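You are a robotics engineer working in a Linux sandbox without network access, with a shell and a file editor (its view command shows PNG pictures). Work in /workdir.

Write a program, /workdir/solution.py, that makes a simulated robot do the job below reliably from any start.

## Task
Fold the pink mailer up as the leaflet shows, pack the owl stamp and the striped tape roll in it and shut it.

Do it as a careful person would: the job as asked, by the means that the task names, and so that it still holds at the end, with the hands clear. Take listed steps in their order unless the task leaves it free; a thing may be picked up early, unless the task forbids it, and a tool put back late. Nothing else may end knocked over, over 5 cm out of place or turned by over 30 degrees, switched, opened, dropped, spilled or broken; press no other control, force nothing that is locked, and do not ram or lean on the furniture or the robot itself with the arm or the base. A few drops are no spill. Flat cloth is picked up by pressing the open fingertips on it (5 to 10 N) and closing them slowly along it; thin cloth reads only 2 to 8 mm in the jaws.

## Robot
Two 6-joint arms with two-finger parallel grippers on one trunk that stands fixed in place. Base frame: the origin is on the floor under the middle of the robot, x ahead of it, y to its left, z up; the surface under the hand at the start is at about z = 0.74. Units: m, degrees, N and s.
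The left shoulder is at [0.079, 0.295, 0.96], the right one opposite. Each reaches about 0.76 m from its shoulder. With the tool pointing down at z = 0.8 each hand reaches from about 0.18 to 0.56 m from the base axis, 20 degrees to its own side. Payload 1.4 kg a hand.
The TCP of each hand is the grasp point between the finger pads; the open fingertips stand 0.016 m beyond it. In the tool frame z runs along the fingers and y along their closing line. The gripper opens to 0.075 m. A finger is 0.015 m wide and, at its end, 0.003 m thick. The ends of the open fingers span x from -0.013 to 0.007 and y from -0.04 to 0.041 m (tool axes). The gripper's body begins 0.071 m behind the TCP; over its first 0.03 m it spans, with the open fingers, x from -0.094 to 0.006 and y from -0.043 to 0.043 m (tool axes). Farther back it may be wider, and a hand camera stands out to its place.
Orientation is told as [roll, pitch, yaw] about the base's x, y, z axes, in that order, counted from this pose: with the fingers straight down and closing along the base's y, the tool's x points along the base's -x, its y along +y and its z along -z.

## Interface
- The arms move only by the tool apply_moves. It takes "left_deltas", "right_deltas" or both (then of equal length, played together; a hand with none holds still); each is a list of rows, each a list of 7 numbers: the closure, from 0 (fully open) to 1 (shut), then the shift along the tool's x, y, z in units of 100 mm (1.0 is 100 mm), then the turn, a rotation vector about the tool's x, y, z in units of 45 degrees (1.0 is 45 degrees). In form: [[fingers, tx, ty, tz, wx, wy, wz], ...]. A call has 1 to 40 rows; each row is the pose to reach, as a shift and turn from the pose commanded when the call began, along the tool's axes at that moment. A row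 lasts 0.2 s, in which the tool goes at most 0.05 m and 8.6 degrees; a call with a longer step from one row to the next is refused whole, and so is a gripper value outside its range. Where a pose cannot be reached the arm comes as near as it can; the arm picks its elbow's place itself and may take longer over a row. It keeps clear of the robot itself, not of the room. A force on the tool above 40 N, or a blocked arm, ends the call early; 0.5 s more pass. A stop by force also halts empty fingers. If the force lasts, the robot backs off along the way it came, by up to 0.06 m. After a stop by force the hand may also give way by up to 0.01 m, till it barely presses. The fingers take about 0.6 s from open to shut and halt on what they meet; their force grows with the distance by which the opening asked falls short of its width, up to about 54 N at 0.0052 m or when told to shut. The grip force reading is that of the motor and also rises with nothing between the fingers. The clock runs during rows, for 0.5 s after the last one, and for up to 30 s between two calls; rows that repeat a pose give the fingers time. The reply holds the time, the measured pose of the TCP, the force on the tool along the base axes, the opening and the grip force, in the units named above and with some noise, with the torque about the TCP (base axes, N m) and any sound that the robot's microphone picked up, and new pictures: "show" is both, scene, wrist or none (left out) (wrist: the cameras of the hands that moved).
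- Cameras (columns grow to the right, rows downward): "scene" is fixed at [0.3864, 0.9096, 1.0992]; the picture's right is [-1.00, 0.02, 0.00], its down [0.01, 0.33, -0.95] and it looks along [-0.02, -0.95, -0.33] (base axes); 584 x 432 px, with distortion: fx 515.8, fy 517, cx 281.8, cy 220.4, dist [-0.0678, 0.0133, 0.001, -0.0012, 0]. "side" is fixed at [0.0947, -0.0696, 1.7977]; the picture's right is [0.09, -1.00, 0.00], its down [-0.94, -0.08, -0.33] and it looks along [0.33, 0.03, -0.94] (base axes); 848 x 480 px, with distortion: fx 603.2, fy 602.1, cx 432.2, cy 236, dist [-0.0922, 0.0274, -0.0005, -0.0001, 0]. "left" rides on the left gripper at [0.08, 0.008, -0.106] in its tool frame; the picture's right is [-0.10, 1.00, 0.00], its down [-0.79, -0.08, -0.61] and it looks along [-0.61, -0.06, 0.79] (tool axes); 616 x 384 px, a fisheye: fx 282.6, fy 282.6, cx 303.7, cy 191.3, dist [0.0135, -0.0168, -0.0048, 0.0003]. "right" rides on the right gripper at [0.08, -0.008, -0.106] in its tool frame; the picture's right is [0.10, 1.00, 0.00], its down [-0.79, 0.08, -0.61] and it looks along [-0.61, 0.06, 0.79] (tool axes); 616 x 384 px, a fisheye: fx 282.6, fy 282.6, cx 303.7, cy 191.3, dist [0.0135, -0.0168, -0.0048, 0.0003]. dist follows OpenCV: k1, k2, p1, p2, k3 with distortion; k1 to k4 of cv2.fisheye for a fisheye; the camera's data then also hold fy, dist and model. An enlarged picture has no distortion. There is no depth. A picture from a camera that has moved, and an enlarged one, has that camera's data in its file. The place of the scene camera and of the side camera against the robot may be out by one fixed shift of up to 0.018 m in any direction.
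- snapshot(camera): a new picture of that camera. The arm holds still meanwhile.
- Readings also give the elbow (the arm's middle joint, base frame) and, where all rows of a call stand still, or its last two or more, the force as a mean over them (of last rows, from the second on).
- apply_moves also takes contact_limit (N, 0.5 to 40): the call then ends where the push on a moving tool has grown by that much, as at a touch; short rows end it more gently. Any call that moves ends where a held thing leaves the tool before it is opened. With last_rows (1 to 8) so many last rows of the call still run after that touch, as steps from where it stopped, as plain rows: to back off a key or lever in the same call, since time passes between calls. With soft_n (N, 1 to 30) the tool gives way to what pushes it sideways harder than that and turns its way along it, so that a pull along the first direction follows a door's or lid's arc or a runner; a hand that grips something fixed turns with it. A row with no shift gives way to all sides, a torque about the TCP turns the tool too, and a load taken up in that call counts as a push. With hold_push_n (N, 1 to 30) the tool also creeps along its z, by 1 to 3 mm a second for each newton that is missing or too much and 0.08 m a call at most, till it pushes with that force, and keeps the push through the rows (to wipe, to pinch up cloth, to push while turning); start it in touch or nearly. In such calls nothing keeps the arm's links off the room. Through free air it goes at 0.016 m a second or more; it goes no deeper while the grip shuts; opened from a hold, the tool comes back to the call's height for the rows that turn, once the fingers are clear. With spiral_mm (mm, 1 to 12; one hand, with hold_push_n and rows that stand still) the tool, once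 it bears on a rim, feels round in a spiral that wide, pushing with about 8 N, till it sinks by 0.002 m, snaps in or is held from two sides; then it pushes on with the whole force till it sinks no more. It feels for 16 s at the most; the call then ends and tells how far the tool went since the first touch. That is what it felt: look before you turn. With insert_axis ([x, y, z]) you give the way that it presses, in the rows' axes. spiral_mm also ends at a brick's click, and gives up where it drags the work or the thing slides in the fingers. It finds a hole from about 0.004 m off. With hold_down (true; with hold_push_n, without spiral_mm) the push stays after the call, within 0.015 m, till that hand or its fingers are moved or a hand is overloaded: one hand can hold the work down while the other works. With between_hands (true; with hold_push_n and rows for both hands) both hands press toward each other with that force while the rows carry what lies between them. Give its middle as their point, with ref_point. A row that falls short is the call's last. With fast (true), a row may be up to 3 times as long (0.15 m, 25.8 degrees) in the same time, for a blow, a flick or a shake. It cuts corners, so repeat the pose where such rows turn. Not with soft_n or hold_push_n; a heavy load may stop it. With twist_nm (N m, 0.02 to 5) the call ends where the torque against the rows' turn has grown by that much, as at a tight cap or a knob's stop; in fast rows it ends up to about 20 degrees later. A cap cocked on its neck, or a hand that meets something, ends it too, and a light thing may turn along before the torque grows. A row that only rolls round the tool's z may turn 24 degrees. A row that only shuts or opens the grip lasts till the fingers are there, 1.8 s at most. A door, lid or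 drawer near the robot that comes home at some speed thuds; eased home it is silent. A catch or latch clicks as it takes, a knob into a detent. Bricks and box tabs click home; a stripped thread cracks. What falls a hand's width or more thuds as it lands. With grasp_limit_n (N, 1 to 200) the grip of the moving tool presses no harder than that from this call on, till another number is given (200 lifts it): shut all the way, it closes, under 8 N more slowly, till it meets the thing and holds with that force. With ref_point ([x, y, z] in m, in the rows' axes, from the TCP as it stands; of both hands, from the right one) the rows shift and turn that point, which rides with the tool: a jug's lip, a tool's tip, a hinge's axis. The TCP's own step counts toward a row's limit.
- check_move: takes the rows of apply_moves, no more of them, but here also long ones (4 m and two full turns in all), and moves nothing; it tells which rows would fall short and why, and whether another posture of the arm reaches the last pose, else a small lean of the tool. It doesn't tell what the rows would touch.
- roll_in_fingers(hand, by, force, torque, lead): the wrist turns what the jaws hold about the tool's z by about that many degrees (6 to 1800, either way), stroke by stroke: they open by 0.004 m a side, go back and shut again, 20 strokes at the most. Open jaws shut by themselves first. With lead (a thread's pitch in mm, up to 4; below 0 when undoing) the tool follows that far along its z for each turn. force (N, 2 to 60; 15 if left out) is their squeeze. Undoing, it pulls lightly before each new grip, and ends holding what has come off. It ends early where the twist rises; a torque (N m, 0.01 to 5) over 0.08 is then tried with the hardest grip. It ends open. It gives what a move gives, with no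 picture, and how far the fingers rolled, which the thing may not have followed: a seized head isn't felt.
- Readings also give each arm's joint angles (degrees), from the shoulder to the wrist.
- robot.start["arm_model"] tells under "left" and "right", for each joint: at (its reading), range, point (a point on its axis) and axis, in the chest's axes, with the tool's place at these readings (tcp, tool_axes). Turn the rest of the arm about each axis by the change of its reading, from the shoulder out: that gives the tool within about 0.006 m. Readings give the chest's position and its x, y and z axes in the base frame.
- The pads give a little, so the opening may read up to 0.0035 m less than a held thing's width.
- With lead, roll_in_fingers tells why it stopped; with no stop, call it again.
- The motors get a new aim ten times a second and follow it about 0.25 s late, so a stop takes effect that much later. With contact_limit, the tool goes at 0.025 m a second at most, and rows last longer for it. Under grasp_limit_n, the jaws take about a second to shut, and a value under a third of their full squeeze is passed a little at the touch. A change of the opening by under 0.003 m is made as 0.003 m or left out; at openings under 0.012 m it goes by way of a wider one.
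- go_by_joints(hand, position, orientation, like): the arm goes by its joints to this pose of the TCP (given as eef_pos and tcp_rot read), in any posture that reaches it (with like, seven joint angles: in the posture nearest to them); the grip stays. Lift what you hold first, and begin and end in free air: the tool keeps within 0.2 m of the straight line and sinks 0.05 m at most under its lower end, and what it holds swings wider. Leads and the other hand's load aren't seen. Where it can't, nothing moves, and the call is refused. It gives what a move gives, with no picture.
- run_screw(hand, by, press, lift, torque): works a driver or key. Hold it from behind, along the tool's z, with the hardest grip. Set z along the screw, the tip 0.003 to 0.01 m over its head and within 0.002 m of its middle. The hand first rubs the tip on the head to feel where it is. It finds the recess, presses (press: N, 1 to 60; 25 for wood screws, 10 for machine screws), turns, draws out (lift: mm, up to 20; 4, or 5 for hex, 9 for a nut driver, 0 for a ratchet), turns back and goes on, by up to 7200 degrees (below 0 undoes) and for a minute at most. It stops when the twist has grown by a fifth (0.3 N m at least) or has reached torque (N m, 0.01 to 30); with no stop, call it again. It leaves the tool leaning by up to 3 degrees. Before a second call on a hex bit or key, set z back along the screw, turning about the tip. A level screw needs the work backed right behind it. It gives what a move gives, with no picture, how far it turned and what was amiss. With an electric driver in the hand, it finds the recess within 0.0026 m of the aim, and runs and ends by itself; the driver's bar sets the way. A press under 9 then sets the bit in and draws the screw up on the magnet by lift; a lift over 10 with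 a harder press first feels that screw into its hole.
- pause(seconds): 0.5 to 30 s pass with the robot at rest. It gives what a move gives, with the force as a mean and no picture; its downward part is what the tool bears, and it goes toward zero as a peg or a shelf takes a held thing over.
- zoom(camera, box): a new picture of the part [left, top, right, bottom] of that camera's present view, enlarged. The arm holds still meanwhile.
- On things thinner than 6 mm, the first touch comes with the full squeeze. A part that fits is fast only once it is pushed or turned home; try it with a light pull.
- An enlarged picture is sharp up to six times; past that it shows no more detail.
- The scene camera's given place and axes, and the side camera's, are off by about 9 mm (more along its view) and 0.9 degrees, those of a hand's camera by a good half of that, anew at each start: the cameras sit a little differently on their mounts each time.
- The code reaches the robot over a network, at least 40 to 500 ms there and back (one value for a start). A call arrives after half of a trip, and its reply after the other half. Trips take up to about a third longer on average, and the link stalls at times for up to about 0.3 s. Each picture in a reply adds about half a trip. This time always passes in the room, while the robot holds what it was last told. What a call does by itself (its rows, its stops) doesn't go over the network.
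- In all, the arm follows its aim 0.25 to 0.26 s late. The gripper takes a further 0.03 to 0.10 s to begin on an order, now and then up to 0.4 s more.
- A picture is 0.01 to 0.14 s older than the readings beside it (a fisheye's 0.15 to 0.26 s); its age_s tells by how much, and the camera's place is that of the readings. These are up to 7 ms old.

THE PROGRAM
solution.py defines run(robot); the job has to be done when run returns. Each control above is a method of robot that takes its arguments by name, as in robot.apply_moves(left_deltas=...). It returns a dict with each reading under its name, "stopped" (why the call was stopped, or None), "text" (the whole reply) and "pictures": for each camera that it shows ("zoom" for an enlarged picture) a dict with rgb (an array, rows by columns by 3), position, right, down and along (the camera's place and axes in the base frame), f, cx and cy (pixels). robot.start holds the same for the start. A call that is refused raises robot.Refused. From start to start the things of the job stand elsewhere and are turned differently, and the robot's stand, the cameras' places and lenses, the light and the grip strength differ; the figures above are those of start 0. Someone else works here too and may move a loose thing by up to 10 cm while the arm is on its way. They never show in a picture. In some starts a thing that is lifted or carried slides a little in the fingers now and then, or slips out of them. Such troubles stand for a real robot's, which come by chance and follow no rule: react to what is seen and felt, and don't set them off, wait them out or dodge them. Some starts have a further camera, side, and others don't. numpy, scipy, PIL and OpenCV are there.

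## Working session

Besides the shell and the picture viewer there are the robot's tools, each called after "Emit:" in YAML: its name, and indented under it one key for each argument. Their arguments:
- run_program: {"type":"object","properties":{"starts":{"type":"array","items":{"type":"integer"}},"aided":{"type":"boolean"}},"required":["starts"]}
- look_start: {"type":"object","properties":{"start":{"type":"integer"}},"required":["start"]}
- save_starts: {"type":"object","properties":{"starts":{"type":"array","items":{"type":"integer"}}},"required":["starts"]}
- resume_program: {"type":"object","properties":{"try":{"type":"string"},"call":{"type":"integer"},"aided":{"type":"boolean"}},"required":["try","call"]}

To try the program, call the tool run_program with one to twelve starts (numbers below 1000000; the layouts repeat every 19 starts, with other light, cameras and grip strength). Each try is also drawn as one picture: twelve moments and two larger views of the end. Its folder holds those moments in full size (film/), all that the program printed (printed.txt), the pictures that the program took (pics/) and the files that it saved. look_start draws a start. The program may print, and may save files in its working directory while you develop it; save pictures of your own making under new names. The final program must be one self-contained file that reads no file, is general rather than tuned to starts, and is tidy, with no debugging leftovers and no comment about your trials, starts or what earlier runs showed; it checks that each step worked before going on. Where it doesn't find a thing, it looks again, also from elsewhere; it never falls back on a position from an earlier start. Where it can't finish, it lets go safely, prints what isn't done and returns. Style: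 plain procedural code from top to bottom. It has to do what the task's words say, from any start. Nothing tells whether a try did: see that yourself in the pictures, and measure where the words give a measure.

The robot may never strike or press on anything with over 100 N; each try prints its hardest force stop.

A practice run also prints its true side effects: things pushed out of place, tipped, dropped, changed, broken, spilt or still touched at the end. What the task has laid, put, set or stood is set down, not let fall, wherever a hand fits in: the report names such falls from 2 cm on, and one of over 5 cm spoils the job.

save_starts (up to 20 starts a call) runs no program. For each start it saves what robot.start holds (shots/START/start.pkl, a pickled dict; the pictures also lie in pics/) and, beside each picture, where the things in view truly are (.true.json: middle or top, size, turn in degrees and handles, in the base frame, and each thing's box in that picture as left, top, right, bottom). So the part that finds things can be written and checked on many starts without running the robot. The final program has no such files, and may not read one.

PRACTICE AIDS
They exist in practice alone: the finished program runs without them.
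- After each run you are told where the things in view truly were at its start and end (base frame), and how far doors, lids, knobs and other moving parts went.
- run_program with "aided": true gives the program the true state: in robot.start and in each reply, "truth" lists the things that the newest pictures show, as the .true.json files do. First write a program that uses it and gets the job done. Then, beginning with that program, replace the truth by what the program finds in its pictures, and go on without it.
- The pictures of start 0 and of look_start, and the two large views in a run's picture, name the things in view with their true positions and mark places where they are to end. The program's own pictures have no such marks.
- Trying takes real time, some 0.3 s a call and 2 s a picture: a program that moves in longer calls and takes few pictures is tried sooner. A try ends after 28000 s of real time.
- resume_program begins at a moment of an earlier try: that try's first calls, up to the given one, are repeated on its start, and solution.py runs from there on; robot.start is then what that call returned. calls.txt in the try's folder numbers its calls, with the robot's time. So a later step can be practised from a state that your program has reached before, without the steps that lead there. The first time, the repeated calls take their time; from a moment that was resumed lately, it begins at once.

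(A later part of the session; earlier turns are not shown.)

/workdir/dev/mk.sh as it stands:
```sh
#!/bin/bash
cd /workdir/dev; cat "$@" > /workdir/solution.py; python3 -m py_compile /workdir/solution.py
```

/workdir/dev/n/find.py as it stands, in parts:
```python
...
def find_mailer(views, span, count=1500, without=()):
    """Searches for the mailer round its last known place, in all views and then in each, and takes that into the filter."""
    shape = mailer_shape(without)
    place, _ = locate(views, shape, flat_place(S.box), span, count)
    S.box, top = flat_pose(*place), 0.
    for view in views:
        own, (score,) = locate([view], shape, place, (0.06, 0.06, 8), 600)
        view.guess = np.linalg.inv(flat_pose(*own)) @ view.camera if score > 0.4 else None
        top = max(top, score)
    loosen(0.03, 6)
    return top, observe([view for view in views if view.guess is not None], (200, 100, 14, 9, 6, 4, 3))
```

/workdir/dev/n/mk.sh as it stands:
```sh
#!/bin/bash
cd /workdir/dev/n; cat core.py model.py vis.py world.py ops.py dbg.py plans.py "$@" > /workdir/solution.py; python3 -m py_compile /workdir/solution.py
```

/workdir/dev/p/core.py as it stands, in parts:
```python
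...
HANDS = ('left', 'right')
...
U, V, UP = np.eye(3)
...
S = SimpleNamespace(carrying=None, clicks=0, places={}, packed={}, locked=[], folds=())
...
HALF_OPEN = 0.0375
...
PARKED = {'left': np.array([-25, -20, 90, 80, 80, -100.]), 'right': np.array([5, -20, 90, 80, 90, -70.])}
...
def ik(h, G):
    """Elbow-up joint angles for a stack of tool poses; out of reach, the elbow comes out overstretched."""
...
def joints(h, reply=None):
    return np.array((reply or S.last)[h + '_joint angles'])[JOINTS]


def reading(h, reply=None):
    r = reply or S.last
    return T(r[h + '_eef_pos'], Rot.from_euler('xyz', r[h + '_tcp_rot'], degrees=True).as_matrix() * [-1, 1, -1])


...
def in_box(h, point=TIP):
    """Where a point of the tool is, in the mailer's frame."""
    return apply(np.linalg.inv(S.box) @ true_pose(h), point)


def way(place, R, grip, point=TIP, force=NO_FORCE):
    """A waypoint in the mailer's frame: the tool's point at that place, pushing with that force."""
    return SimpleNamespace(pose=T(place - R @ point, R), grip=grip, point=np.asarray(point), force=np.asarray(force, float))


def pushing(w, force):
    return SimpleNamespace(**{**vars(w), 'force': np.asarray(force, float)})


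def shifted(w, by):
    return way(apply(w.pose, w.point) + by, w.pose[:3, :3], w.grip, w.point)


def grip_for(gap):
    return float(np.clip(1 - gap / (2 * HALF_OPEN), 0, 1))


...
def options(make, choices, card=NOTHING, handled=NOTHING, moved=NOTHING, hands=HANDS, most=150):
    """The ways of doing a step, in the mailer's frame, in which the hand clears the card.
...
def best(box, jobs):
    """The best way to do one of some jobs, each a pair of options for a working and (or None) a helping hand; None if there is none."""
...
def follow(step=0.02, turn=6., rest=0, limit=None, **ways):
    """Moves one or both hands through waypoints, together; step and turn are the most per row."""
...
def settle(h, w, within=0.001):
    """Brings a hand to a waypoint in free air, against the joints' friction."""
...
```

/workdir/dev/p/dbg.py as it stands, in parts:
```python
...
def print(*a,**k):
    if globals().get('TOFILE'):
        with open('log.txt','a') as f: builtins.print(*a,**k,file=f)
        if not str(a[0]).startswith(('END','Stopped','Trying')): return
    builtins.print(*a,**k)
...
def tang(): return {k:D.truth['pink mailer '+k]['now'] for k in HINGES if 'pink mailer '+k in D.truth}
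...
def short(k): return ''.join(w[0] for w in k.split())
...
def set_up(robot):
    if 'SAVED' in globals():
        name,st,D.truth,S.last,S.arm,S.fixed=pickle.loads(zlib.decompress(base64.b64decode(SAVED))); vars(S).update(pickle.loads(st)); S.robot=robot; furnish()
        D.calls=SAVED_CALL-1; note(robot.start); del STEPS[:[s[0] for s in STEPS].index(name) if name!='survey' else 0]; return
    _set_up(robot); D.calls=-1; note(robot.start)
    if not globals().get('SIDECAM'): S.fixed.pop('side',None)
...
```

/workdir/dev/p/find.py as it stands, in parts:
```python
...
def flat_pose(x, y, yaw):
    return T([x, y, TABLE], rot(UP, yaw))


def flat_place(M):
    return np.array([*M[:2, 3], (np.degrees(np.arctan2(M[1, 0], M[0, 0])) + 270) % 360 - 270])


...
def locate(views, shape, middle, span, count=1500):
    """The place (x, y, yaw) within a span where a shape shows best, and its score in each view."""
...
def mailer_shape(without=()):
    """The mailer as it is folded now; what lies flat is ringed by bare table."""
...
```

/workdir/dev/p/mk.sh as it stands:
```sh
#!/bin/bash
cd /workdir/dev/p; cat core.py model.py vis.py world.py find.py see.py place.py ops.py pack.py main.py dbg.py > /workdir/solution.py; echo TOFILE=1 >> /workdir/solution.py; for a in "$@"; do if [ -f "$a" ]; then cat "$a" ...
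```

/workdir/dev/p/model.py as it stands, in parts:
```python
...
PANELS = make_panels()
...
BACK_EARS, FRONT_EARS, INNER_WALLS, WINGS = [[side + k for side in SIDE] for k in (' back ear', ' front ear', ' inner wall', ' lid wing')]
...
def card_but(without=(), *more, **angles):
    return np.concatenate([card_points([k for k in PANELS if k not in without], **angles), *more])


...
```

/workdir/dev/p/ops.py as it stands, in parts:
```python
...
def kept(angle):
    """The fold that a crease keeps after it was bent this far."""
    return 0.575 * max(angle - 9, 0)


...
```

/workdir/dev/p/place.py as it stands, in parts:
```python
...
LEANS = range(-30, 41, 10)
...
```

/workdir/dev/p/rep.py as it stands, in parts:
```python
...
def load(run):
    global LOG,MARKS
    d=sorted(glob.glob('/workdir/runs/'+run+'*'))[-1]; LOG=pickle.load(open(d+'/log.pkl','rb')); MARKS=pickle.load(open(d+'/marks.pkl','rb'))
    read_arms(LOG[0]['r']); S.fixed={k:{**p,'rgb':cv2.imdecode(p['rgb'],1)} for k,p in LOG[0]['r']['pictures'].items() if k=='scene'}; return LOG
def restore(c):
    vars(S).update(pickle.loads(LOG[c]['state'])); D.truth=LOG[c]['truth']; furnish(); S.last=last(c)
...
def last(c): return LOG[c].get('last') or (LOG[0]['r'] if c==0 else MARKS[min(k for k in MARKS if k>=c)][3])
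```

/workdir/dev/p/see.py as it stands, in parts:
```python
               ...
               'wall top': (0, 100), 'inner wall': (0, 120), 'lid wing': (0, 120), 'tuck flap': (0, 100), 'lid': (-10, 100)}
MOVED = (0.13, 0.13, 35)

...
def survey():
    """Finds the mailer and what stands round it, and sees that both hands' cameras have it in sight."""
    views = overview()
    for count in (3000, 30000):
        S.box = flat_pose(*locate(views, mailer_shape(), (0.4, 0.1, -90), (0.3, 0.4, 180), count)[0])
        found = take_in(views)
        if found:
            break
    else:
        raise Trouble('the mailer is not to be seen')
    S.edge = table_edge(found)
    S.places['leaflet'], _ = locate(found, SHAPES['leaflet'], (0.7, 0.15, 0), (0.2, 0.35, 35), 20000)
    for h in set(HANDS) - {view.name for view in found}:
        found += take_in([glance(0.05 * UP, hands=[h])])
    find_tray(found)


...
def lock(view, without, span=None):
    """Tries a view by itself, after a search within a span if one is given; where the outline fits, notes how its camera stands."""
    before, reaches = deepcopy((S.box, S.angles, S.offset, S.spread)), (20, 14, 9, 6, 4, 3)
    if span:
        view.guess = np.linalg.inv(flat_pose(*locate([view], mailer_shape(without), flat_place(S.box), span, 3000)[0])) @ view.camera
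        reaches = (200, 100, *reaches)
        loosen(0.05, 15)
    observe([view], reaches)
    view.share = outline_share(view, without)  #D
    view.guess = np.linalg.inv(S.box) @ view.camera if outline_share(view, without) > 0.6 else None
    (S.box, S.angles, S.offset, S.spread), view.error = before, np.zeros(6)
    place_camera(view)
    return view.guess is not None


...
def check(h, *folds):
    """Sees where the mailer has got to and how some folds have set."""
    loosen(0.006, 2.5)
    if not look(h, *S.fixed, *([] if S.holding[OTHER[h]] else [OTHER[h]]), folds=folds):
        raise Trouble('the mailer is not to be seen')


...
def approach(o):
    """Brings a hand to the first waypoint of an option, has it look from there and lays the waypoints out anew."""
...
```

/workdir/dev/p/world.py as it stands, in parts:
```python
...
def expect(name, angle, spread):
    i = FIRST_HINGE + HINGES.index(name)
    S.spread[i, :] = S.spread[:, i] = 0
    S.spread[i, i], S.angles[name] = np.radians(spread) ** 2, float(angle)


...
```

View /workdir/m.png

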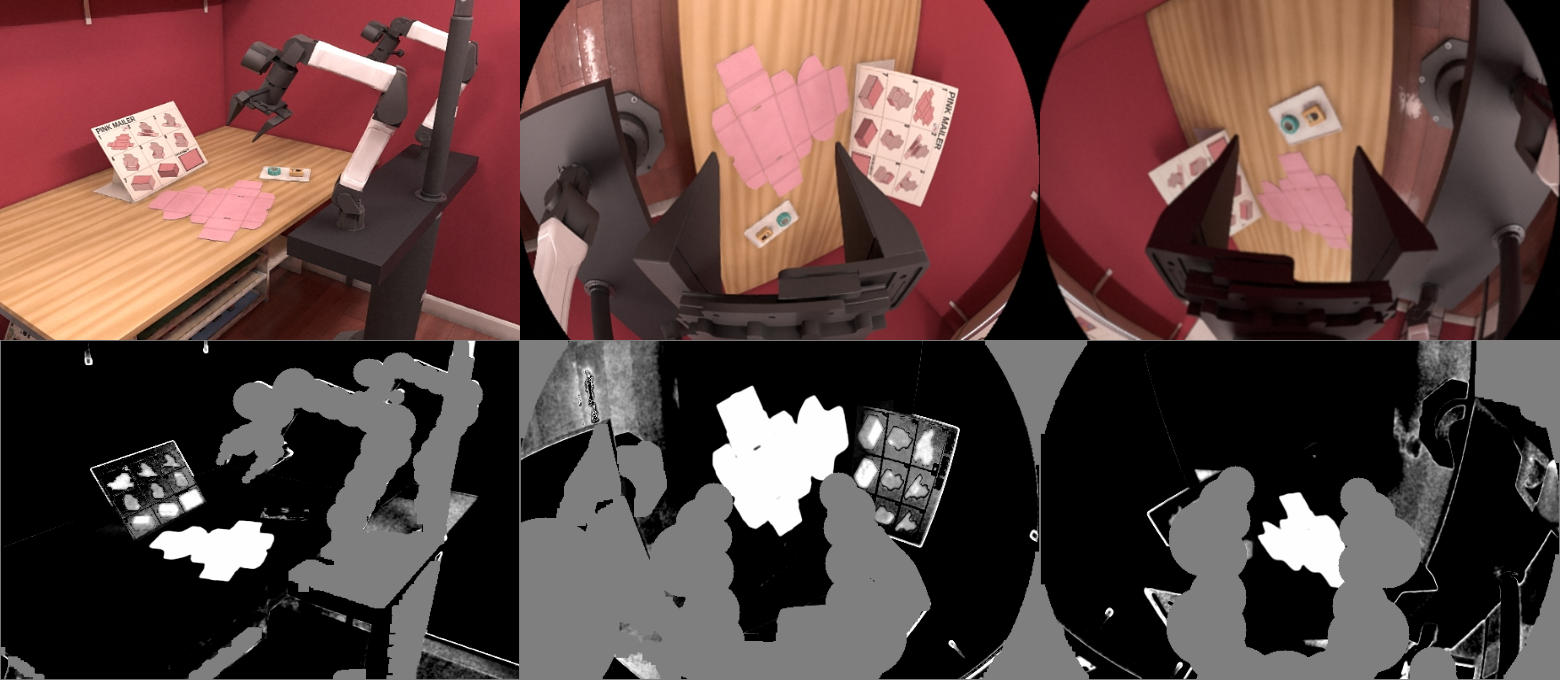

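```bash
cd /workdir/dev/p; python3 - <<'E'
s=open('see.py').read()
s=s.replace("""    for count in (3000, 30000):
        S.box = flat_pose(*locate(views, mailer_shape(), (0.4, 0.1, -90), (0.3, 0.4, 180), count)[0])
""","""    for view in views:
        S.box = flat_pose(*locate([view], mailer_shape(), (0.4, 0.1, -90), (0.3, 0.4, 180), 20000)[0])
""")
s=s.replace("MOVED = (0.13, 0.13, 35)","MOVED = (0.17, 0.17, 35)").replace("flat_place(S.box), span, 3000)","flat_place(S.box), span, 5000)")
open('see.py','w').write(s)
E
cat > x1.py <<'E'
def xflip(name,var):
    spots=[0.0775] if name in BACK_EARS else [-0.0775] if name in FRONT_EARS else [0.173] if name in WINGS else [-0.028, 0.028] if name in INNER_WALLS else [-0.045, 0.045]
    found=best(S.box,[(options(flip_ways, product([name], spots, (1, -1), LEANS), card_but()), None)])
    if not found or found.room<0.006: return True
    o=found.worker; L=PANELS[name].length
    h, ways = approach(o)
    settle(h, ways[1])
    follow(0.003, rest=1, **{h: ways[2]})
    follow(0.005, rest=1, **{h: ways[3]})
    wide=2*HALF_OPEN*(1-ways[3].grip); log=''
    if var==2:
        for w in ways[3:-1]: w.grip+=0.25
        follow(rest=1, limit=13, **{h: ways[3]})
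    else:
        ways[3].grip=grip_for(wide-0.0075)
        follow(rest=1, limit=20, **{h: ways[3]})
        for w,a in zip(ways[4:-1],np.linspace(3,45,8)): w.grip=grip_for(np.interp(a,[0,27,45],[wide-0.0085,L-0.004,L-0.006]))
    log+=' b%.1f g%.0f a%g'%((S.last[h+'_opening']-L)*1000,S.last[h+'_grasp_force'],tang()[name])
    follow(0.02, 3.1 if var==0 else 6.5, **{h: ways[4:-1]})
    log+=' | b%.1f g%.0f a%g'%((S.last[h+'_opening']-L)*1000,S.last[h+'_grasp_force'],tang()[name])
    R, wide = ways[-2].pose[:3, :3], min(S.last[h + '_opening'] / 2 + 0.004, HALF_OPEN)
    tip = ways[-2].point * [1, 0, 1] + np.sign(ways[-2].point[1]) * wide * V
    free = way(in_box(h, tip - np.sign(tip[1]) * 0.004 * V), R, grip_for(2 * wide), tip)
    follow(rest=1, limit=200, **{h: pushing(free, -6 * UP)})
    follow(**{h: [shifted(free, z * UP) for z in (0.015, 0.06)]})
    expect(o.choice[0], kept(38), 5)
    check(h, name)
    print('RES',var,short(name),h[0],o.choice[2:],log,'set',tang()[name])
    return S.angles[name]>9
def _run(robot):
    set_up(robot); survey(); k=int(S.box[0,3]*1e5)
    for name in [*WINGS,*BACK_EARS,*FRONT_EARS,'front wall',*INNER_WALLS]:
        for i in range(2):
            k+=1
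            if xflip(name,k%3): break
E
./mk.sh x1.py
```

```text
(no output)
```

Emit:
run_program:
  starts: [15,17,11,4,9]
  aided: true

```text
start 15: the program ran to its end; ended at 129 s after 79 calls; force stops 0; side effects: none; picture: runs/055_start15/film.png
truly, at the start (base frame, m): pink mailer middle [0.494, 0.222, 0.741], turned -68.0 degrees; owl stamp middle [0.476, -0.126, 0.753], turned -59.0 degrees; pink mailer inside top [0.498, 0.223, 0.743], turned -68.0 degrees; striped tape roll middle [0.55, -0.089, 0.753], turned 116.0 degrees; pink mailer left front ear middle [0.377, 0.29, 0.741], turned to -0.0 degrees (shut 90.0, open 0.0); pink mailer front wall middle [0.417, 0.19, 0.741], turned to 0.0 degrees (shut 90.0, open 0.0); pink mailer left outer wall middle [0.448, 0.333, 0.741], turned to -0.0 degrees (shut 90.0, open 0.0); pink mailer left wall top middle [0.435, 0.365, 0.741], turned to -0.0 degrees (shut 90.0, open 0.0); pink mailer left inner wall middle [0.422, 0.396, 0.741], turned to -0.0 degrees (shut 90.0, open 0.0); pink mailer right front ear middle [0.46, 0.091, 0.741], turned to -0.0 degrees (shut 90.0, open 0.0); pink mailer left back ear middle [0.528, 0.352, 0.741], turned to 0.0 degrees (shut 90.0, open 0.0); pink mailer back wall middle [0.571, 0.253, 0.741], turned to -0.0 degrees (shut 90.0, open 0.0); pink mailer right outer wall middle [0.54, 0.111, 0.741], turned to -0.0 degrees (shut 90.0, open 0.0); pink mailer right wall top middle [0.553, 0.079, 0.741], turned to -0.0 degrees (shut 90.0, open 0.0); pink mailer right back ear middle [0.61, 0.153, 0.741], turned to 0.0 degrees (shut 90.0, open 0.0); pink mailer left lid wing middle [0.607, 0.377, 0.741], turned to 0.0 degrees (shut 90.0,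 open 0.0)
truly, at the end (base frame, m): pink mailer middle [0.491, 0.227, 0.742], turned -69.0 degrees; owl stamp middle [0.476, -0.126, 0.753], turned -59.0 degrees; pink mailer inside top [0.494, 0.228, 0.743], turned -69.0 degrees; striped tape roll middle [0.55, -0.089, 0.753], turned 116.0 degrees; pink mailer left inner wall middle [0.422, 0.401, 0.75], turned to 16.0 degrees (shut 90.0, open 0.0); pink mailer left wall top middle [0.434, 0.371, 0.742], turned to -0.6 degrees (shut 90.0, open 0.0); pink mailer left outer wall middle [0.447, 0.338, 0.742], turned to 0.0 degrees (shut 90.0, open 0.0); pink mailer left front ear middle [0.376, 0.296, 0.747], turned to 14.7 degrees (shut 90.0, open 0.0); pink mailer left back ear middle [0.528, 0.355, 0.748], turned to 17.3 degrees (shut 90.0, open 0.0); pink mailer front wall middle [0.414, 0.196, 0.742], turned to 0.1 degrees (shut 90.0, open 0.0); pink mailer left lid wing middle [0.607, 0.38, 0.742], turned to 0.2 degrees (shut 90.0, open 0.0); pink mailer back wall middle [0.568, 0.257, 0.742], turned to -0.0 degrees (shut 90.0, open 0.0); pink mailer lid middle [0.644, 0.286, 0.742], turned to 0.0 degrees (shut 90.0, open 0.0); pink mailer right front ear middle [0.453, 0.098, 0.751], turned to 23.4 degrees (shut 90.0, open 0.0); pink mailer right outer wall middle [0.534, 0.115, 0.742], turned to 0.1 degrees (shut 90.0, open 0.0); pink mailer right back ear middle [0.606, 0.156, 0.742], turned to 0.0 degrees (shut 90.0, open 0.0)
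truly, parts that move: pink mailer left front ear turns from 90 (shut) to 0 (open) degrees: -0 at the start, -0 to 44.6 on the way, 14.7 at the end; pink mailer front wall turns from 90 (shut) to 0 (open) degrees: 0 at the start, 0 to 0.1 on the way, 0.1 at the end; pink mailer left outer wall turns from 90 (shut) to 0 (open) degrees: -0 at the start, -0.2 to 0.1 on the way, 0 at the end; pink mailer left wall top turns from 90 (shut) to 0 (open) degrees: -0 at the start, -0.7 to 2.7 on the way, -0.6 at the end; pink mailer left inner wall turns from 90 (shut) to 0 (open) degrees: -0 at the start, -0.5 to 42.6 on the way, 16 at the end; pink mailer right front ear turns from 90 (shut) to 0 (open) degrees: -0 at the start, -0 to 52.9 on the way, 23.4 at the end; pink mailer left back ear turns from 90 (shut) to 0 (open) degrees: 0 at the start, 0 to 44.2 on the way, 17.3 at the end; pink mailer back wall turns from 90 (shut) to 0 (open) degrees: -0 at the start, -0.1 to -0 on the way, -0 at the end
END cpu10 ['survey'] troubles 0

start 17: the program ran to its end; ended at 148 s after 99 calls; force stops 0; side effects: none; picture: runs/055_start17/film.png
truly, at the start (base frame, m): pink mailer middle [0.25, 0.225, 0.741], turned -73.0 degrees; owl stamp middle [0.287, -0.067, 0.753], turned -93.0 degrees; pink mailer inside top [0.253, 0.226, 0.743], turned -73.0 degrees; striped tape roll middle [0.368, -0.078, 0.753], turned 82.0 degrees; pink mailer back wall middle [0.329, 0.25, 0.741], turned to -0.0 degrees (shut 90.0, open 0.0); pink mailer left back ear middle [0.295, 0.352, 0.741], turned to 0.0 degrees (shut 90.0, open 0.0); pink mailer left outer wall middle [0.214, 0.339, 0.741], turned to -0.0 degrees (shut 90.0, open 0.0); pink mailer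 left wall top middle [0.203, 0.373, 0.741], turned to -0.0 degrees (shut 90.0, open 0.0); pink mailer left front ear middle [0.14, 0.303, 0.741], turned to -0.0 degrees (shut 90.0, open 0.0); pink mailer front wall middle [0.171, 0.2, 0.741], turned to 0.0 degrees (shut 90.0, open 0.0); pink mailer left lid wing middle [0.376, 0.369, 0.741], turned to 0.0 degrees (shut 90.0, open 0.0); pink mailer lid middle [0.407, 0.274, 0.741], turned to -0.0 degrees (shut 90.0, open 0.0); pink mailer left inner wall middle [0.193, 0.405, 0.741], turned to -0.0 degrees (shut 90.0, open 0.0); pink mailer right back ear middle [0.36, 0.147, 0.741], turned to 0.0 degrees (shut 90.0, open 0.0); pink mailer right outer wall middle [0.285, 0.11, 0.741], turned to -0.0 degrees (shut 90.0, open 0.0); pink mailer right lid wing middle [0.436, 0.179, 0.741], turned to 0.0 degrees (shut 90.0, open 0.0)
truly, at the end (base frame, m): pink mailer middle [0.249, 0.233, 0.742], turned -74.0 degrees; owl stamp middle [0.287, -0.067, 0.753], turned -93.0 degrees; pink mailer inside top [0.253, 0.234, 0.743], turned -74.0 degrees; striped tape roll middle [0.368, -0.078, 0.753], turned 82.0 degrees; pink mailer right inner wall middle [0.302, 0.053, 0.75], turned to 16.1 degrees (shut 90.0, open 0.0); pink mailer right wall top middle [0.293, 0.085, 0.742], turned to -0.4 degrees (shut 90.0, open 0.0); pink mailer right outer wall middle [0.283, 0.118, 0.742], turned to 0.0 degrees (shut 90.0, open 0.0); pink mailer right back ear middle [0.358, 0.154, 0.748], turned to 17.2 degrees (shut 90.0, open 0.0); pink mailer right front ear middle [0.201, 0.107, 0.742], turned to 0.1 degrees (shut 90.0, open 0.0); order tray middle [0.327, -0.073, 0.744], turned -98.0 degrees; pink mailer right lid wing middle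 [0.435, 0.185, 0.748], turned to 17.1 degrees (shut 90.0, open 0.0); pink mailer back wall middle [0.329, 0.257, 0.742], turned to 0.0 degrees (shut 90.0, open 0.0); pink mailer front wall middle [0.17, 0.21, 0.742], turned to 0.1 degrees (shut 90.0, open 0.0); pink mailer lid middle [0.407, 0.28, 0.742], turned to -0.1 degrees (shut 90.0, open 0.0); pink mailer tuck flap middle [0.481, 0.302, 0.742], turned to 0.4 degrees (shut 90.0, open 0.0); pink mailer left back ear middle [0.297, 0.359, 0.747], turned to 14.0 degrees (shut 90.0, open 0.0)
truly, parts that move: pink mailer back wall turns from 90 (shut) to 0 (open) degrees: -0 at the start, -0.1 to 0.1 on the way, 0 at the end; pink mailer left back ear turns from 90 (shut) to 0 (open) degrees: 0 at the start, 0 to 45 on the way, 14 at the end; pink mailer left outer wall turns from 90 (shut) to 0 (open) degrees: -0 at the start, -0.2 to 0.1 on the way, 0.1 at the end; pink mailer left wall top turns from 90 (shut) to 0 (open) degrees: -0 at the start, -1 to 1.2 on the way, -1 at the end; pink mailer left front ear turns from 90 (shut) to 0 (open) degrees: -0 at the start, -0 to -0 on the way, 0 at the end; pink mailer front wall turns from 90 (shut) to 0 (open) degrees: 0 at the start, 0 to 0.1 on the way, 0.1 at the end; pink mailer left lid wing turns from 90 (shut) to 0 (open) degrees: 0 at the start, 0 to 46.2 on the way, 16.7 at the end; pink mailer lid turns from 90 (shut) to 0 (open) degrees: -0 at the start, -0.1 to 0.2 on the way, -0.1 at the end
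END cpu11 ['survey'] troubles 0

start 11: the program ran to its end; ended at 148 s after 94 calls; force stops 0; side effects: none; picture: runs/055_start11/film.png
truly, at the start (base frame, m): pink mailer middle [0.326, 0.053, 0.741], turned -104.0 degrees; owl stamp middle [0.543, -0.182, 0.753], turned 129.0 degrees; pink mailer inside top [0.33, 0.052, 0.743], turned -104.0 degrees; striped tape roll middle [0.475, -0.227, 0.753], turned -56.0 degrees; pink mailer left outer wall middle [0.356, 0.169, 0.741], turned to -0.0 degrees (shut 90.0, open 0.0); pink mailer front wall middle [0.246, 0.073, 0.741], turned to 0.0 degrees (shut 90.0, open 0.0); pink mailer left front ear middle [0.274, 0.177, 0.741], turned to -0.0 degrees (shut 90.0, open 0.0); pink mailer left wall top middle [0.364, 0.203, 0.741], turned to -0.0 degrees (shut 90.0, open 0.0); pink mailer back wall middle [0.406, 0.032, 0.741], turned to -0.0 degrees (shut 90.0, open 0.0); pink mailer left back ear middle [0.432, 0.136, 0.741], turned to 0.0 degrees (shut 90.0, open 0.0); pink mailer left inner wall middle [0.373, 0.235, 0.741], turned to -0.0 degrees (shut 90.0, open 0.0); pink mailer right front ear middle [0.22, -0.031, 0.741], turned to -0.0 degrees (shut 90.0, open 0.0); pink mailer right outer wall middle [0.296, -0.064, 0.741], turned to -0.0 degrees (shut 90.0, open 0.0); pink mailer right inner wall middle [0.279, -0.13, 0.741], turned to -0.0 degrees (shut 90.0, open 0.0); pink mailer right back ear middle [0.378, -0.072, 0.741], turned to 0.0 degrees (shut 90.0, open 0.0); pink mailer left lid wing middle [0.51, 0.109, 0.741], turned to 0.0 degrees (shut 90.0, open 0.0)
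truly, at the end (base frame, m): pink mailer middle [0.326, 0.054, 0.742], turned -104.0 degrees; owl stamp middle [0.543, -0.182, 0.753], turned 129.0 degrees; pink mailer inside top [0.33, 0.053, 0.743], turned -104.0 degrees; striped tape roll middle [0.475, -0.227, 0.753], turned -56.0 degrees; pink mailer left inner wall middle [0.371, 0.236, 0.751], turned to 18.2 degrees (shut 90.0, open 0.0); pink mailer left wall top middle [0.364, 0.204, 0.742], turned to -0.8 degrees (shut 90.0, open 0.0); pink mailer left outer wall middle [0.355, 0.17, 0.742], turned to 0.0 degrees (shut 90.0, open 0.0); pink mailer left front ear middle [0.275, 0.177, 0.755], turned to 16.9 degrees (shut 90.0, open 0.0); pink mailer left back ear middle [0.431, 0.138, 0.748], turned to 16.3 degrees (shut 90.0, open 0.0); pink mailer front wall middle [0.247, 0.074, 0.749], turned to 14.6 degrees (shut 90.0, open 0.0); pink mailer left lid wing middle [0.509, 0.11, 0.748], turned to 16.2 degrees (shut 90.0, open 0.0); pink mailer back wall middle [0.407, 0.034, 0.742], turned to -0.1 degrees (shut 90.0, open 0.0); pink mailer lid middle [0.485, 0.014, 0.742], turned to 0.0 degrees (shut 90.0, open 0.0); pink mailer right front ear middle [0.223, -0.03, 0.756], turned to 17.7 degrees (shut 90.0, open 0.0); pink mailer right outer wall middle [0.297, -0.062, 0.742], turned to 0.0 degrees (shut 90.0, open 0.0); pink mailer right back ear middle [0.379, -0.07, 0.742], turned to 0.0 degrees (shut 90.0, open 0.0)
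truly, parts that move: pink mailer left outer wall turns from 90 (shut) to 0 (open) degrees: -0 at the start, -0.1 to 0.3 on the way, 0 at the end; pink mailer front wall turns from 90 (shut) to 0 (open) degrees: 0 at the start, 0 to 14.6 on the way, 14.6 at the end; pink mailer left front ear turns from 90 (shut) to 0 (open) degrees: -0 at the start, -0 to 43.7 on the way, 16.9 at the end; pink mailer left wall top turns from 90 (shut) to 0 (open) degrees: -0 at the start, -0.8 to 1.5 on the way, -0.8 at the end; pink mailer back wall turns from 90 (shut) to 0 (open) degrees: -0 at the start, -0.1 to -0 on the way, -0.1 at the end; pink mailer left back ear turns from 90 (shut) to 0 (open) degrees: 0 at the start, 0 to 43.3 on the way, 16.3 at the end; pink mailer left inner wall turns from 90 (shut) to 0 (open) degrees: -0 at the start, -0 to 45.2 on the way, 18.2 at the end; pink mailer right front ear turns from 90 (shut) to 0 (open) degrees: -0 at the start, -0 to 45.5 on the way, 17.7 at the end
END cpu10 ['survey'] troubles 0

start 4: the program ran to its end; ended at 142 s after 83 calls; force stops 0; side effects: none; picture: runs/055_start4/film.png
truly, at the start (base frame, m): pink mailer middle [0.31, 0.173, 0.741], turned -79.0 degrees; owl stamp middle [0.464, -0.177, 0.753], turned -169.0 degrees; pink mailer inside top [0.314, 0.174, 0.743], turned -79.0 degrees; striped tape roll middle [0.473, -0.258, 0.753], turned 6.0 degrees; pink mailer back wall middle [0.391, 0.189, 0.741], turned to -0.0 degrees (shut 90.0, open 0.0); pink mailer left back ear middle [0.369, 0.294, 0.741], turned to 0.0 degrees (shut 90.0, open 0.0); pink mailer front wall middle [0.229, 0.157, 0.741], turned to 0.0 degrees (shut 90.0, open 0.0); pink mailer right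 back ear middle [0.411, 0.083, 0.741], turned to 0.0 degrees (shut 90.0, open 0.0); pink mailer left outer wall middle [0.287, 0.291, 0.741], turned to -0.0 degrees (shut 90.0, open 0.0); pink mailer lid middle [0.471, 0.205, 0.741], turned to -0.0 degrees (shut 90.0, open 0.0); pink mailer right outer wall middle [0.333, 0.055, 0.741], turned to -0.0 degrees (shut 90.0, open 0.0); pink mailer left wall top middle [0.28, 0.325, 0.741], turned to -0.0 degrees (shut 90.0, open 0.0); pink mailer left front ear middle [0.209, 0.263, 0.741], turned to -0.0 degrees (shut 90.0, open 0.0); pink mailer left lid wing middle [0.452, 0.303, 0.741], turned to 0.0 degrees (shut 90.0, open 0.0); pink mailer right front ear middle [0.251, 0.052, 0.741], turned to -0.0 degrees (shut 90.0, open 0.0); pink mailer right wall top middle [0.34, 0.021, 0.741], turned to -0.0 degrees (shut 90.0, open 0.0)
truly, at the end (base frame, m): pink mailer middle [0.31, 0.177, 0.742], turned -78.0 degrees; owl stamp middle [0.464, -0.177, 0.753], turned -169.0 degrees; pink mailer inside top [0.314, 0.178, 0.743], turned -78.0 degrees; striped tape roll middle [0.473, -0.258, 0.753], turned 6.0 degrees; pink mailer front wall middle [0.229, 0.16, 0.742], turned to 0.0 degrees (shut 90.0, open 0.0); pink mailer right front ear middle [0.251, 0.056, 0.749], turned to 18.9 degrees (shut 90.0, open 0.0); pink mailer right outer wall middle [0.334, 0.059, 0.742], turned to 0.2 degrees (shut 90.0, open 0.0); pink mailer right wall top middle [0.341, 0.025, 0.742], turned to 0.0 degrees (shut 90.0, open 0.0); pink mailer left front ear middle [0.209, 0.265, 0.749], turned to 18.5 degrees (shut 90.0, open 0.0); pink mailer right inner wall middle [0.348, -0.008, 0.742], turned to 0.0 degrees (shut 90.0, open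 0.0); pink mailer right back ear middle [0.411, 0.089, 0.748], turned to 16.8 degrees (shut 90.0, open 0.0); pink mailer back wall middle [0.391, 0.194, 0.742], turned to -0.0 degrees (shut 90.0, open 0.0); pink mailer left outer wall middle [0.286, 0.295, 0.742], turned to 0.0 degrees (shut 90.0, open 0.0); pink mailer left wall top middle [0.279, 0.329, 0.742], turned to -0.0 degrees (shut 90.0, open 0.0); pink mailer left back ear middle [0.368, 0.298, 0.749], turned to 18.4 degrees (shut 90.0, open 0.0); pink mailer right lid wing middle [0.491, 0.112, 0.742], turned to 0.2 degrees (shut 90.0, open 0.0)
truly, parts that move: pink mailer back wall turns from 90 (shut) to 0 (open) degrees: -0 at the start, -0.1 to -0 on the way, -0 at the end; pink mailer left back ear turns from 90 (shut) to 0 (open) degrees: 0 at the start, 0 to 45 on the way, 18.4 at the end; pink mailer front wall turns from 90 (shut) to 0 (open) degrees: 0 at the start, -0.2 to 0 on the way, 0 at the end; pink mailer right back ear turns from 90 (shut) to 0 (open) degrees: 0 at the start, 0 to 42.9 on the way, 16.8 at the end; pink mailer left outer wall turns from 90 (shut) to 0 (open) degrees: -0 at the start, -0 to 0.4 on the way, 0 at the end; pink mailer lid turns from 90 (shut) to 0 (open) degrees: -0 at the start, -0 to 0.1 on the way, 0 at the end; pink mailer right outer wall turns from 90 (shut) to 0 (open) degrees: -0 at the start, -0.2 to 0.3 on the way, 0.2 at the end; pink mailer left wall top turns from 90 (shut) to 0 (open) degrees: -0 at the start, -0 to -0 on the way, -0 at the end
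END crash y", line 2026, in _run
    if xflip(name,k%3): break
       ~~~~~^^^^^^^^^^
  File "solution.py", line 2000, in xflip
    follow(0.005, rest=1, **{h: ways[3]})
    ~~~~~~^^^^^^^^^^^^^^^^^^^^^^^^^^^^^^^
  File "solution.py", line 363, in follow
    play({h: p[1:] + p[-1:] * rest for h, p in poses.items()}, {h: g[1:] + g[-1:] * rest for h, g in grips.items()},
    ~~~~^^^^^^^^^^^^^^^^^^^^^^^^^^^^^^^^^^^^^^^^^^^^^^^^^^^^^^^^^^^^^^^^^^^^^^^^^^^^^^^^^^^^^^^^^^^^^^^^^^^^^^^^^^^^
         **({} if limit is None else {'grasp_limit_n': limit}))
         ^^^^^^^^^^^^^^^^^^^^^^^^^^^^^^^^^^^^^^^^^^^^^^^^^^^^^^
  File "solution.py", line 343, in play
    raise Trouble('a move was cut short: %s' % (reply['stopped'] or short[0]))
<run_path>.Trouble: a move was cut short: out of reach, approached as far as the arm can: row 6 (row 6: the arm would meet the robot's body; short by 0.006 m and 1.0 degrees)

END cpu9 ['survey'] troubles 0

start 9: the program ran to its end; ended at 297 s after 163 calls; force stops 0; side effects: none; picture: runs/055_start9/film.png
truly, at the start (base frame, m): pink mailer middle [0.307, 0.123, 0.741], turned -111.0 degrees; owl stamp middle [0.277, -0.211, 0.753], turned -101.0 degrees; pink mailer inside top [0.311, 0.121, 0.743], turned -111.0 degrees; striped tape roll middle [0.356, -0.234, 0.753], turned 74.0 degrees; order tray middle [0.316, -0.222, 0.744], turned -106.0 degrees; pink mailer right inner wall middle [0.238, -0.053, 0.741], turned to -0.0 degrees (shut 90.0, open 0.0); pink mailer right wall top middle [0.25, -0.022, 0.741], turned to -0.0 degrees (shut 90.0, open 0.0); pink mailer right back ear middle [0.344, -0.007, 0.741], turned to 0.0 degrees (shut 90.0, open 0.0); pink mailer right outer wall middle [0.263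, 0.011, 0.741], turned to -0.0 degrees (shut 90.0, open 0.0); pink mailer right lid wing middle [0.423, -0.031, 0.741], turned to 0.0 degrees (shut 90.0, open 0.0); pink mailer front wall middle [0.23, 0.153, 0.741], turned to 0.0 degrees (shut 90.0, open 0.0); pink mailer left outer wall middle [0.351, 0.234, 0.741], turned to -0.0 degrees (shut 90.0, open 0.0); pink mailer back wall middle [0.384, 0.092, 0.741], turned to -0.0 degrees (shut 90.0, open 0.0); pink mailer left front ear middle [0.27, 0.252, 0.741], turned to -0.0 degrees (shut 90.0, open 0.0); pink mailer left back ear middle [0.422, 0.193, 0.741], turned to 0.0 degrees (shut 90.0, open 0.0); pink mailer left wall top middle [0.363, 0.267, 0.741], turned to -0.0 degrees (shut 90.0, open 0.0)
truly, at the end (base frame, m): pink mailer middle [0.307, 0.119, 0.742], turned -112.0 degrees; owl stamp middle [0.277, -0.211, 0.753], turned -101.0 degrees; pink mailer inside top [0.31, 0.118, 0.743], turned -112.0 degrees; striped tape roll middle [0.356, -0.234, 0.753], turned 74.0 degrees; pink mailer right inner wall middle [0.238, -0.055, 0.75], turned to 17.1 degrees (shut 90.0, open 0.0); pink mailer right wall top middle [0.25, -0.025, 0.742], turned to -0.6 degrees (shut 90.0, open 0.0); pink mailer right outer wall middle [0.262, 0.007, 0.742], turned to 0.0 degrees (shut 90.0, open 0.0); pink mailer right back ear middle [0.343, -0.01, 0.748], turned to 17.2 degrees (shut 90.0, open 0.0); pink mailer right front ear middle [0.192, 0.05, 0.751], turned to 18.5 degrees (shut 90.0, open 0.0); pink mailer right lid wing middle [0.423, -0.033, 0.749], turned to 18.0 degrees (shut 90.0, open 0.0); order tray middle [0.316, -0.222, 0.744], turned -106.0 degrees; pink mailer back wall middle [0.384, 0.088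, 0.742], turned to 0.0 degrees (shut 90.0, open 0.0); pink mailer front wall middle [0.23, 0.149, 0.744], turned to 5.3 degrees (shut 90.0, open 0.0); pink mailer lid middle [0.46, 0.058, 0.742], turned to -0.0 degrees (shut 90.0, open 0.0); pink mailer tuck flap middle [0.532, 0.03, 0.742], turned to 0.3 degrees (shut 90.0, open 0.0); pink mailer left back ear middle [0.422, 0.188, 0.749], turned to 18.1 degrees (shut 90.0, open 0.0)
truly, parts that move: pink mailer right inner wall turns from 90 (shut) to 0 (open) degrees: -0 at the start, -0.4 to 43 on the way, 17.1 at the end; pink mailer right wall top turns from 90 (shut) to 0 (open) degrees: -0 at the start, -0.6 to 2.6 on the way, -0.6 at the end; pink mailer right back ear turns from 90 (shut) to 0 (open) degrees: 0 at the start, 0 to 43.6 on the way, 17.2 at the end; pink mailer right outer wall turns from 90 (shut) to 0 (open) degrees: -0 at the start, -0.1 to 0.3 on the way, 0 at the end; pink mailer right lid wing turns from 90 (shut) to 0 (open) degrees: 0 at the start, 0 to 44.8 on the way, 18 at the end; pink mailer front wall turns from 90 (shut) to 0 (open) degrees: 0 at the start, 0 to 5.3 on the way, 5.3 at the end; pink mailer left outer wall turns from 90 (shut) to 0 (open) degrees: -0 at the start, -0.2 to 0.3 on the way, 0 at the end; pink mailer back wall turns from 90 (shut) to 0 (open) degrees: -0 at the start, -0.1 to 0.1 on the way, 0 at the end
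END cpu14 ['survey'] troubles 0
```

```bash
cd /workdir/runs; grep -H RES 055*/log.txt | sed -E 's/055_start([0-9]+).log.txt:RES ([0-9])/\2 s\1/' | sort
```

```text
0 s11 lfe l (-1, 10)  b5.5 g1 a0.1 | b-3.6 g13 a43.7 set 17.0
0 s11 liw l (-1, 0)  b9.2 g11 a-0 | b-3.2 g16 a45.2 set 18.2
0 s15 lbe l (-1, -20)  b6.5 g5 a0 | b-4.7 g6 a44.2 set 17.3
0 s15 liw l (-1, -10)  b8.1 g9 a-0.5 | b-4.2 g7 a42.6 set 16.0
0 s15 rfe l (1, 0)  b5.4 g3 a0.1 | b-5.5 g0 a1.6 set 2.2
0 s17 llw l (-1, -10)  b6.5 g10 a0.7 | b-4.3 g12 a46.2 set 16.6
0 s17 rbe l (1, 0)  b6.7 g9 a0.3 | b-4.1 g10 a44.7 set 17.2
0 s17 riw l (1, 0)  b8.0 g11 a-0.6 | b-4.1 g11 a42.8 set 16.1
0 s4 llw l (-1, -20)  b7.1 g7 a0.1 | b-4.9 g7 a45.4 set 15.6
0 s4 rbe l (1, 0)  b6.2 g7 a0 | b-4.7 g10 a42.9 set 16.8
0 s9 lbe l (-1, -10)  b6.0 g4 a0.2 | b-4.2 g12 a45.4 set 18.2
0 s9 liw l (-1, 0)  b7.7 g4 a-0.6 | b-4.1 g0 a1.1 set 1.1
0 s9 rfe l (1, -30)  b5.4 g3 a-0 | b-4.9 g8 a45.3 set 18.5
1 s11 lbe l (-1, -20)  b5.6 g3 a0.2 | b-4.4 g9 a43.3 set 16.3
1 s11 rfe l (1, -20)  b6.9 g6 a0.1 | b-4.0 g10 a45.5 set 17.7
1 s15 rfe l (1, 0)  b7.3 g2 a2.2 | b-4.7 g10 a52.9 set 23.5
1 s17 liw l (-1, 20)  b7.1 g2 a-0.2 | b-4.8 g13 a45.2 set 17.3
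1 s17 rlw l (1, 0)  b6.5 g11 a0.2 | b-4.5 g12 a44.7 set 17.2
1 s4 lfe l (-1, 20)  b6.4 g6 a0.1 | b-4.3 g14 a46.1 set 18.5
1 s9 fw l (-1, 20)  b5.8 g5 a0.1 | b-5.7 g0 a1.8 set 1.8
1 s9 liw l (-1, 0)  b8.0 g8 a1 | b-4.1 g12 a43.7 set 17.4
1 s9 llw l (-1, -10)  b6.8 g9 a0.1 | b-5.0 g12 a44.4 set 18.3
1 s9 rbe l (1, 0)  b6.3 g10 a0.1 | b-3.9 g12 a43.6 set 17.3
2 s11 fw r (-1, -20)  b5.4 g8 a0.1 | b-6.0 g0 a14.6 set 14.6
2 s11 llw l (-1, -20)  b1.0 g10 a0.2 | b-4.4 g9 a45 set 16.2
2 s15 lfe l (-1, -20)  b-0.5 g10 a0.1 | b-4.1 g11 a44.6 set 14.7
2 s17 lbe l (-1, 0)  b1.8 g12 a0.3 | b-3.5 g16 a45 set 17.9
2 s17 riw l (1, 0)  b8.5 g11 a-0.3 | b-5.3 g0 a-0.5 set -0.5
2 s4 lbe l (-1, -20)  b-0.5 g9 a0.3 | b-3.4 g10 a45 set 18.4
2 s4 rfe l (1, -20)  b1.2 g8 a0.2 | b-4.3 g7 a45.6 set 18.9
2 s9 fw l (-1, 20)  b0.8 g8 a2.1 | b-4.7 g0 a5.2 set 5.2
2 s9 lfe l (-1, 20)  b3.2 g9 a-0 | b-4.2 g11 a45.1 set 18.2
2 s9 riw l (1, -10)  b5.2 g11 a-0.4 | b-3.2 g5 a43 set 17.1
2 s9 rlw l (1, 10)  b-0.7 g8 a0.3 | b-4.1 g8 a44.8 set 18.0
```

```bash
cd /workdir/runs; grep -E "go |MSG" 055_start4/log.txt | tail -3 | cut -c1-250; grep -l go_by_joints */calls.txt | head; python3 - <<'E'
exec(open('/workdir/dev/p/rep.py').read())
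for r in ('055_start4','055_start9','055_start11','055_start15','055_start17'):
    L=load(r); restore(5); print(r,[np.round(ik(h,reading(h))[0]-ik(h,S.command[h])[0],1) for h in HANDS],[np.round(joints(h)-PARKED[h],1) for h in HANDS],L[0]['r']['left_tcp_rot'],L[0]['r']['right_tcp_rot'],L[0]['r']['chest position'])
E
```

```text
  go left room 26/0 cost 2 [37 48 97 50 77 48] flip_ways right front ear -0.078 1 -20
  go left room 7/0 cost 1 [48 22 137 11 87 -31] flip_ways front wall 0.045 1 10
   MSG 83 ["left hand out of reach, approached as far as the arm can: row 6 (row 6: the arm would meet the robot's body; s"]
055_start4 [array([0.1, 0.1, 0.1, -0.2, 0.5, 0]), array([-0.3, 0.2, 0, 0.1, -0.1, -0.1])] [array([0.2, 0.1, 0.2, -0.1, 0.6, 0]), array([-0.4, 0.2, 0, 0.1, -0.2, -0.1])] [-0.2, 0.3, 0.1] [0.3, 0.1, 0.1] [-0.0001, -0.0002, 0.9599]
055_start9 [array([0.1, -0.2, 0.4, -0.1, 0.3, 0.4]), array([0, -0, 0.1, -0.3, -0, -0])] [array([0.1, -0.2, 0.3, 0, 0.3, 0.3]), array([-0.1, 0, 0, -0.1, -0.1, -0.2])] [-0.4, -0.1, 0.1] [0.6, -0.1, 0.0] [-0.0001, -0.0001, 0.9602]
055_start11 [array([-0.1, 0.5, -0.5, 0, 0.1, -0]), array([-0.2, 0.3, -0.1, -0.1, -0.1, -0])] [array([-0.2, 0.5, -0.4, 0, 0.1, 0]), array([-0.2, 0.2, 0, -0.1, -0.1, -0.1])] [0.1, -0.4, 0.1] [0.4, -0.3, 0.0] [-0.0001, 0.0, 0.9599]
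055_start15 [array([-0.2, 0.5, -0.3, -0.4, -0, -0.2]), array([0.9, 0.3, -0.4, 0.5, 0.4, 1.1])] [array([-0.2, 0.6, -0.4, -0.3, 0, -0.1]), array([1, 0.3, -0.5, 0.5, 0.5, 1.2])] [0.1, -0.6, 0.2] [0.6, 0.0, 0.2] [-0.0001, 0.0001, 0.9601]
055_start17 [array([0.4, -0, 0.6, -0.6, 0.6, 0.6]), array([-0.5, 0.1, 0.2, -0.2, -0.2, -0])] [array([0.4, 0, 0.7, -0.5, 0.6, 0.5]), array([-0.5, 0.1, 0.3, -0.3, -0.2, 0])] [0.1, 0.1, 0.1] [-0.7, 0.2, -0.2] [-0.0001, -0.0, 0.9599]
```

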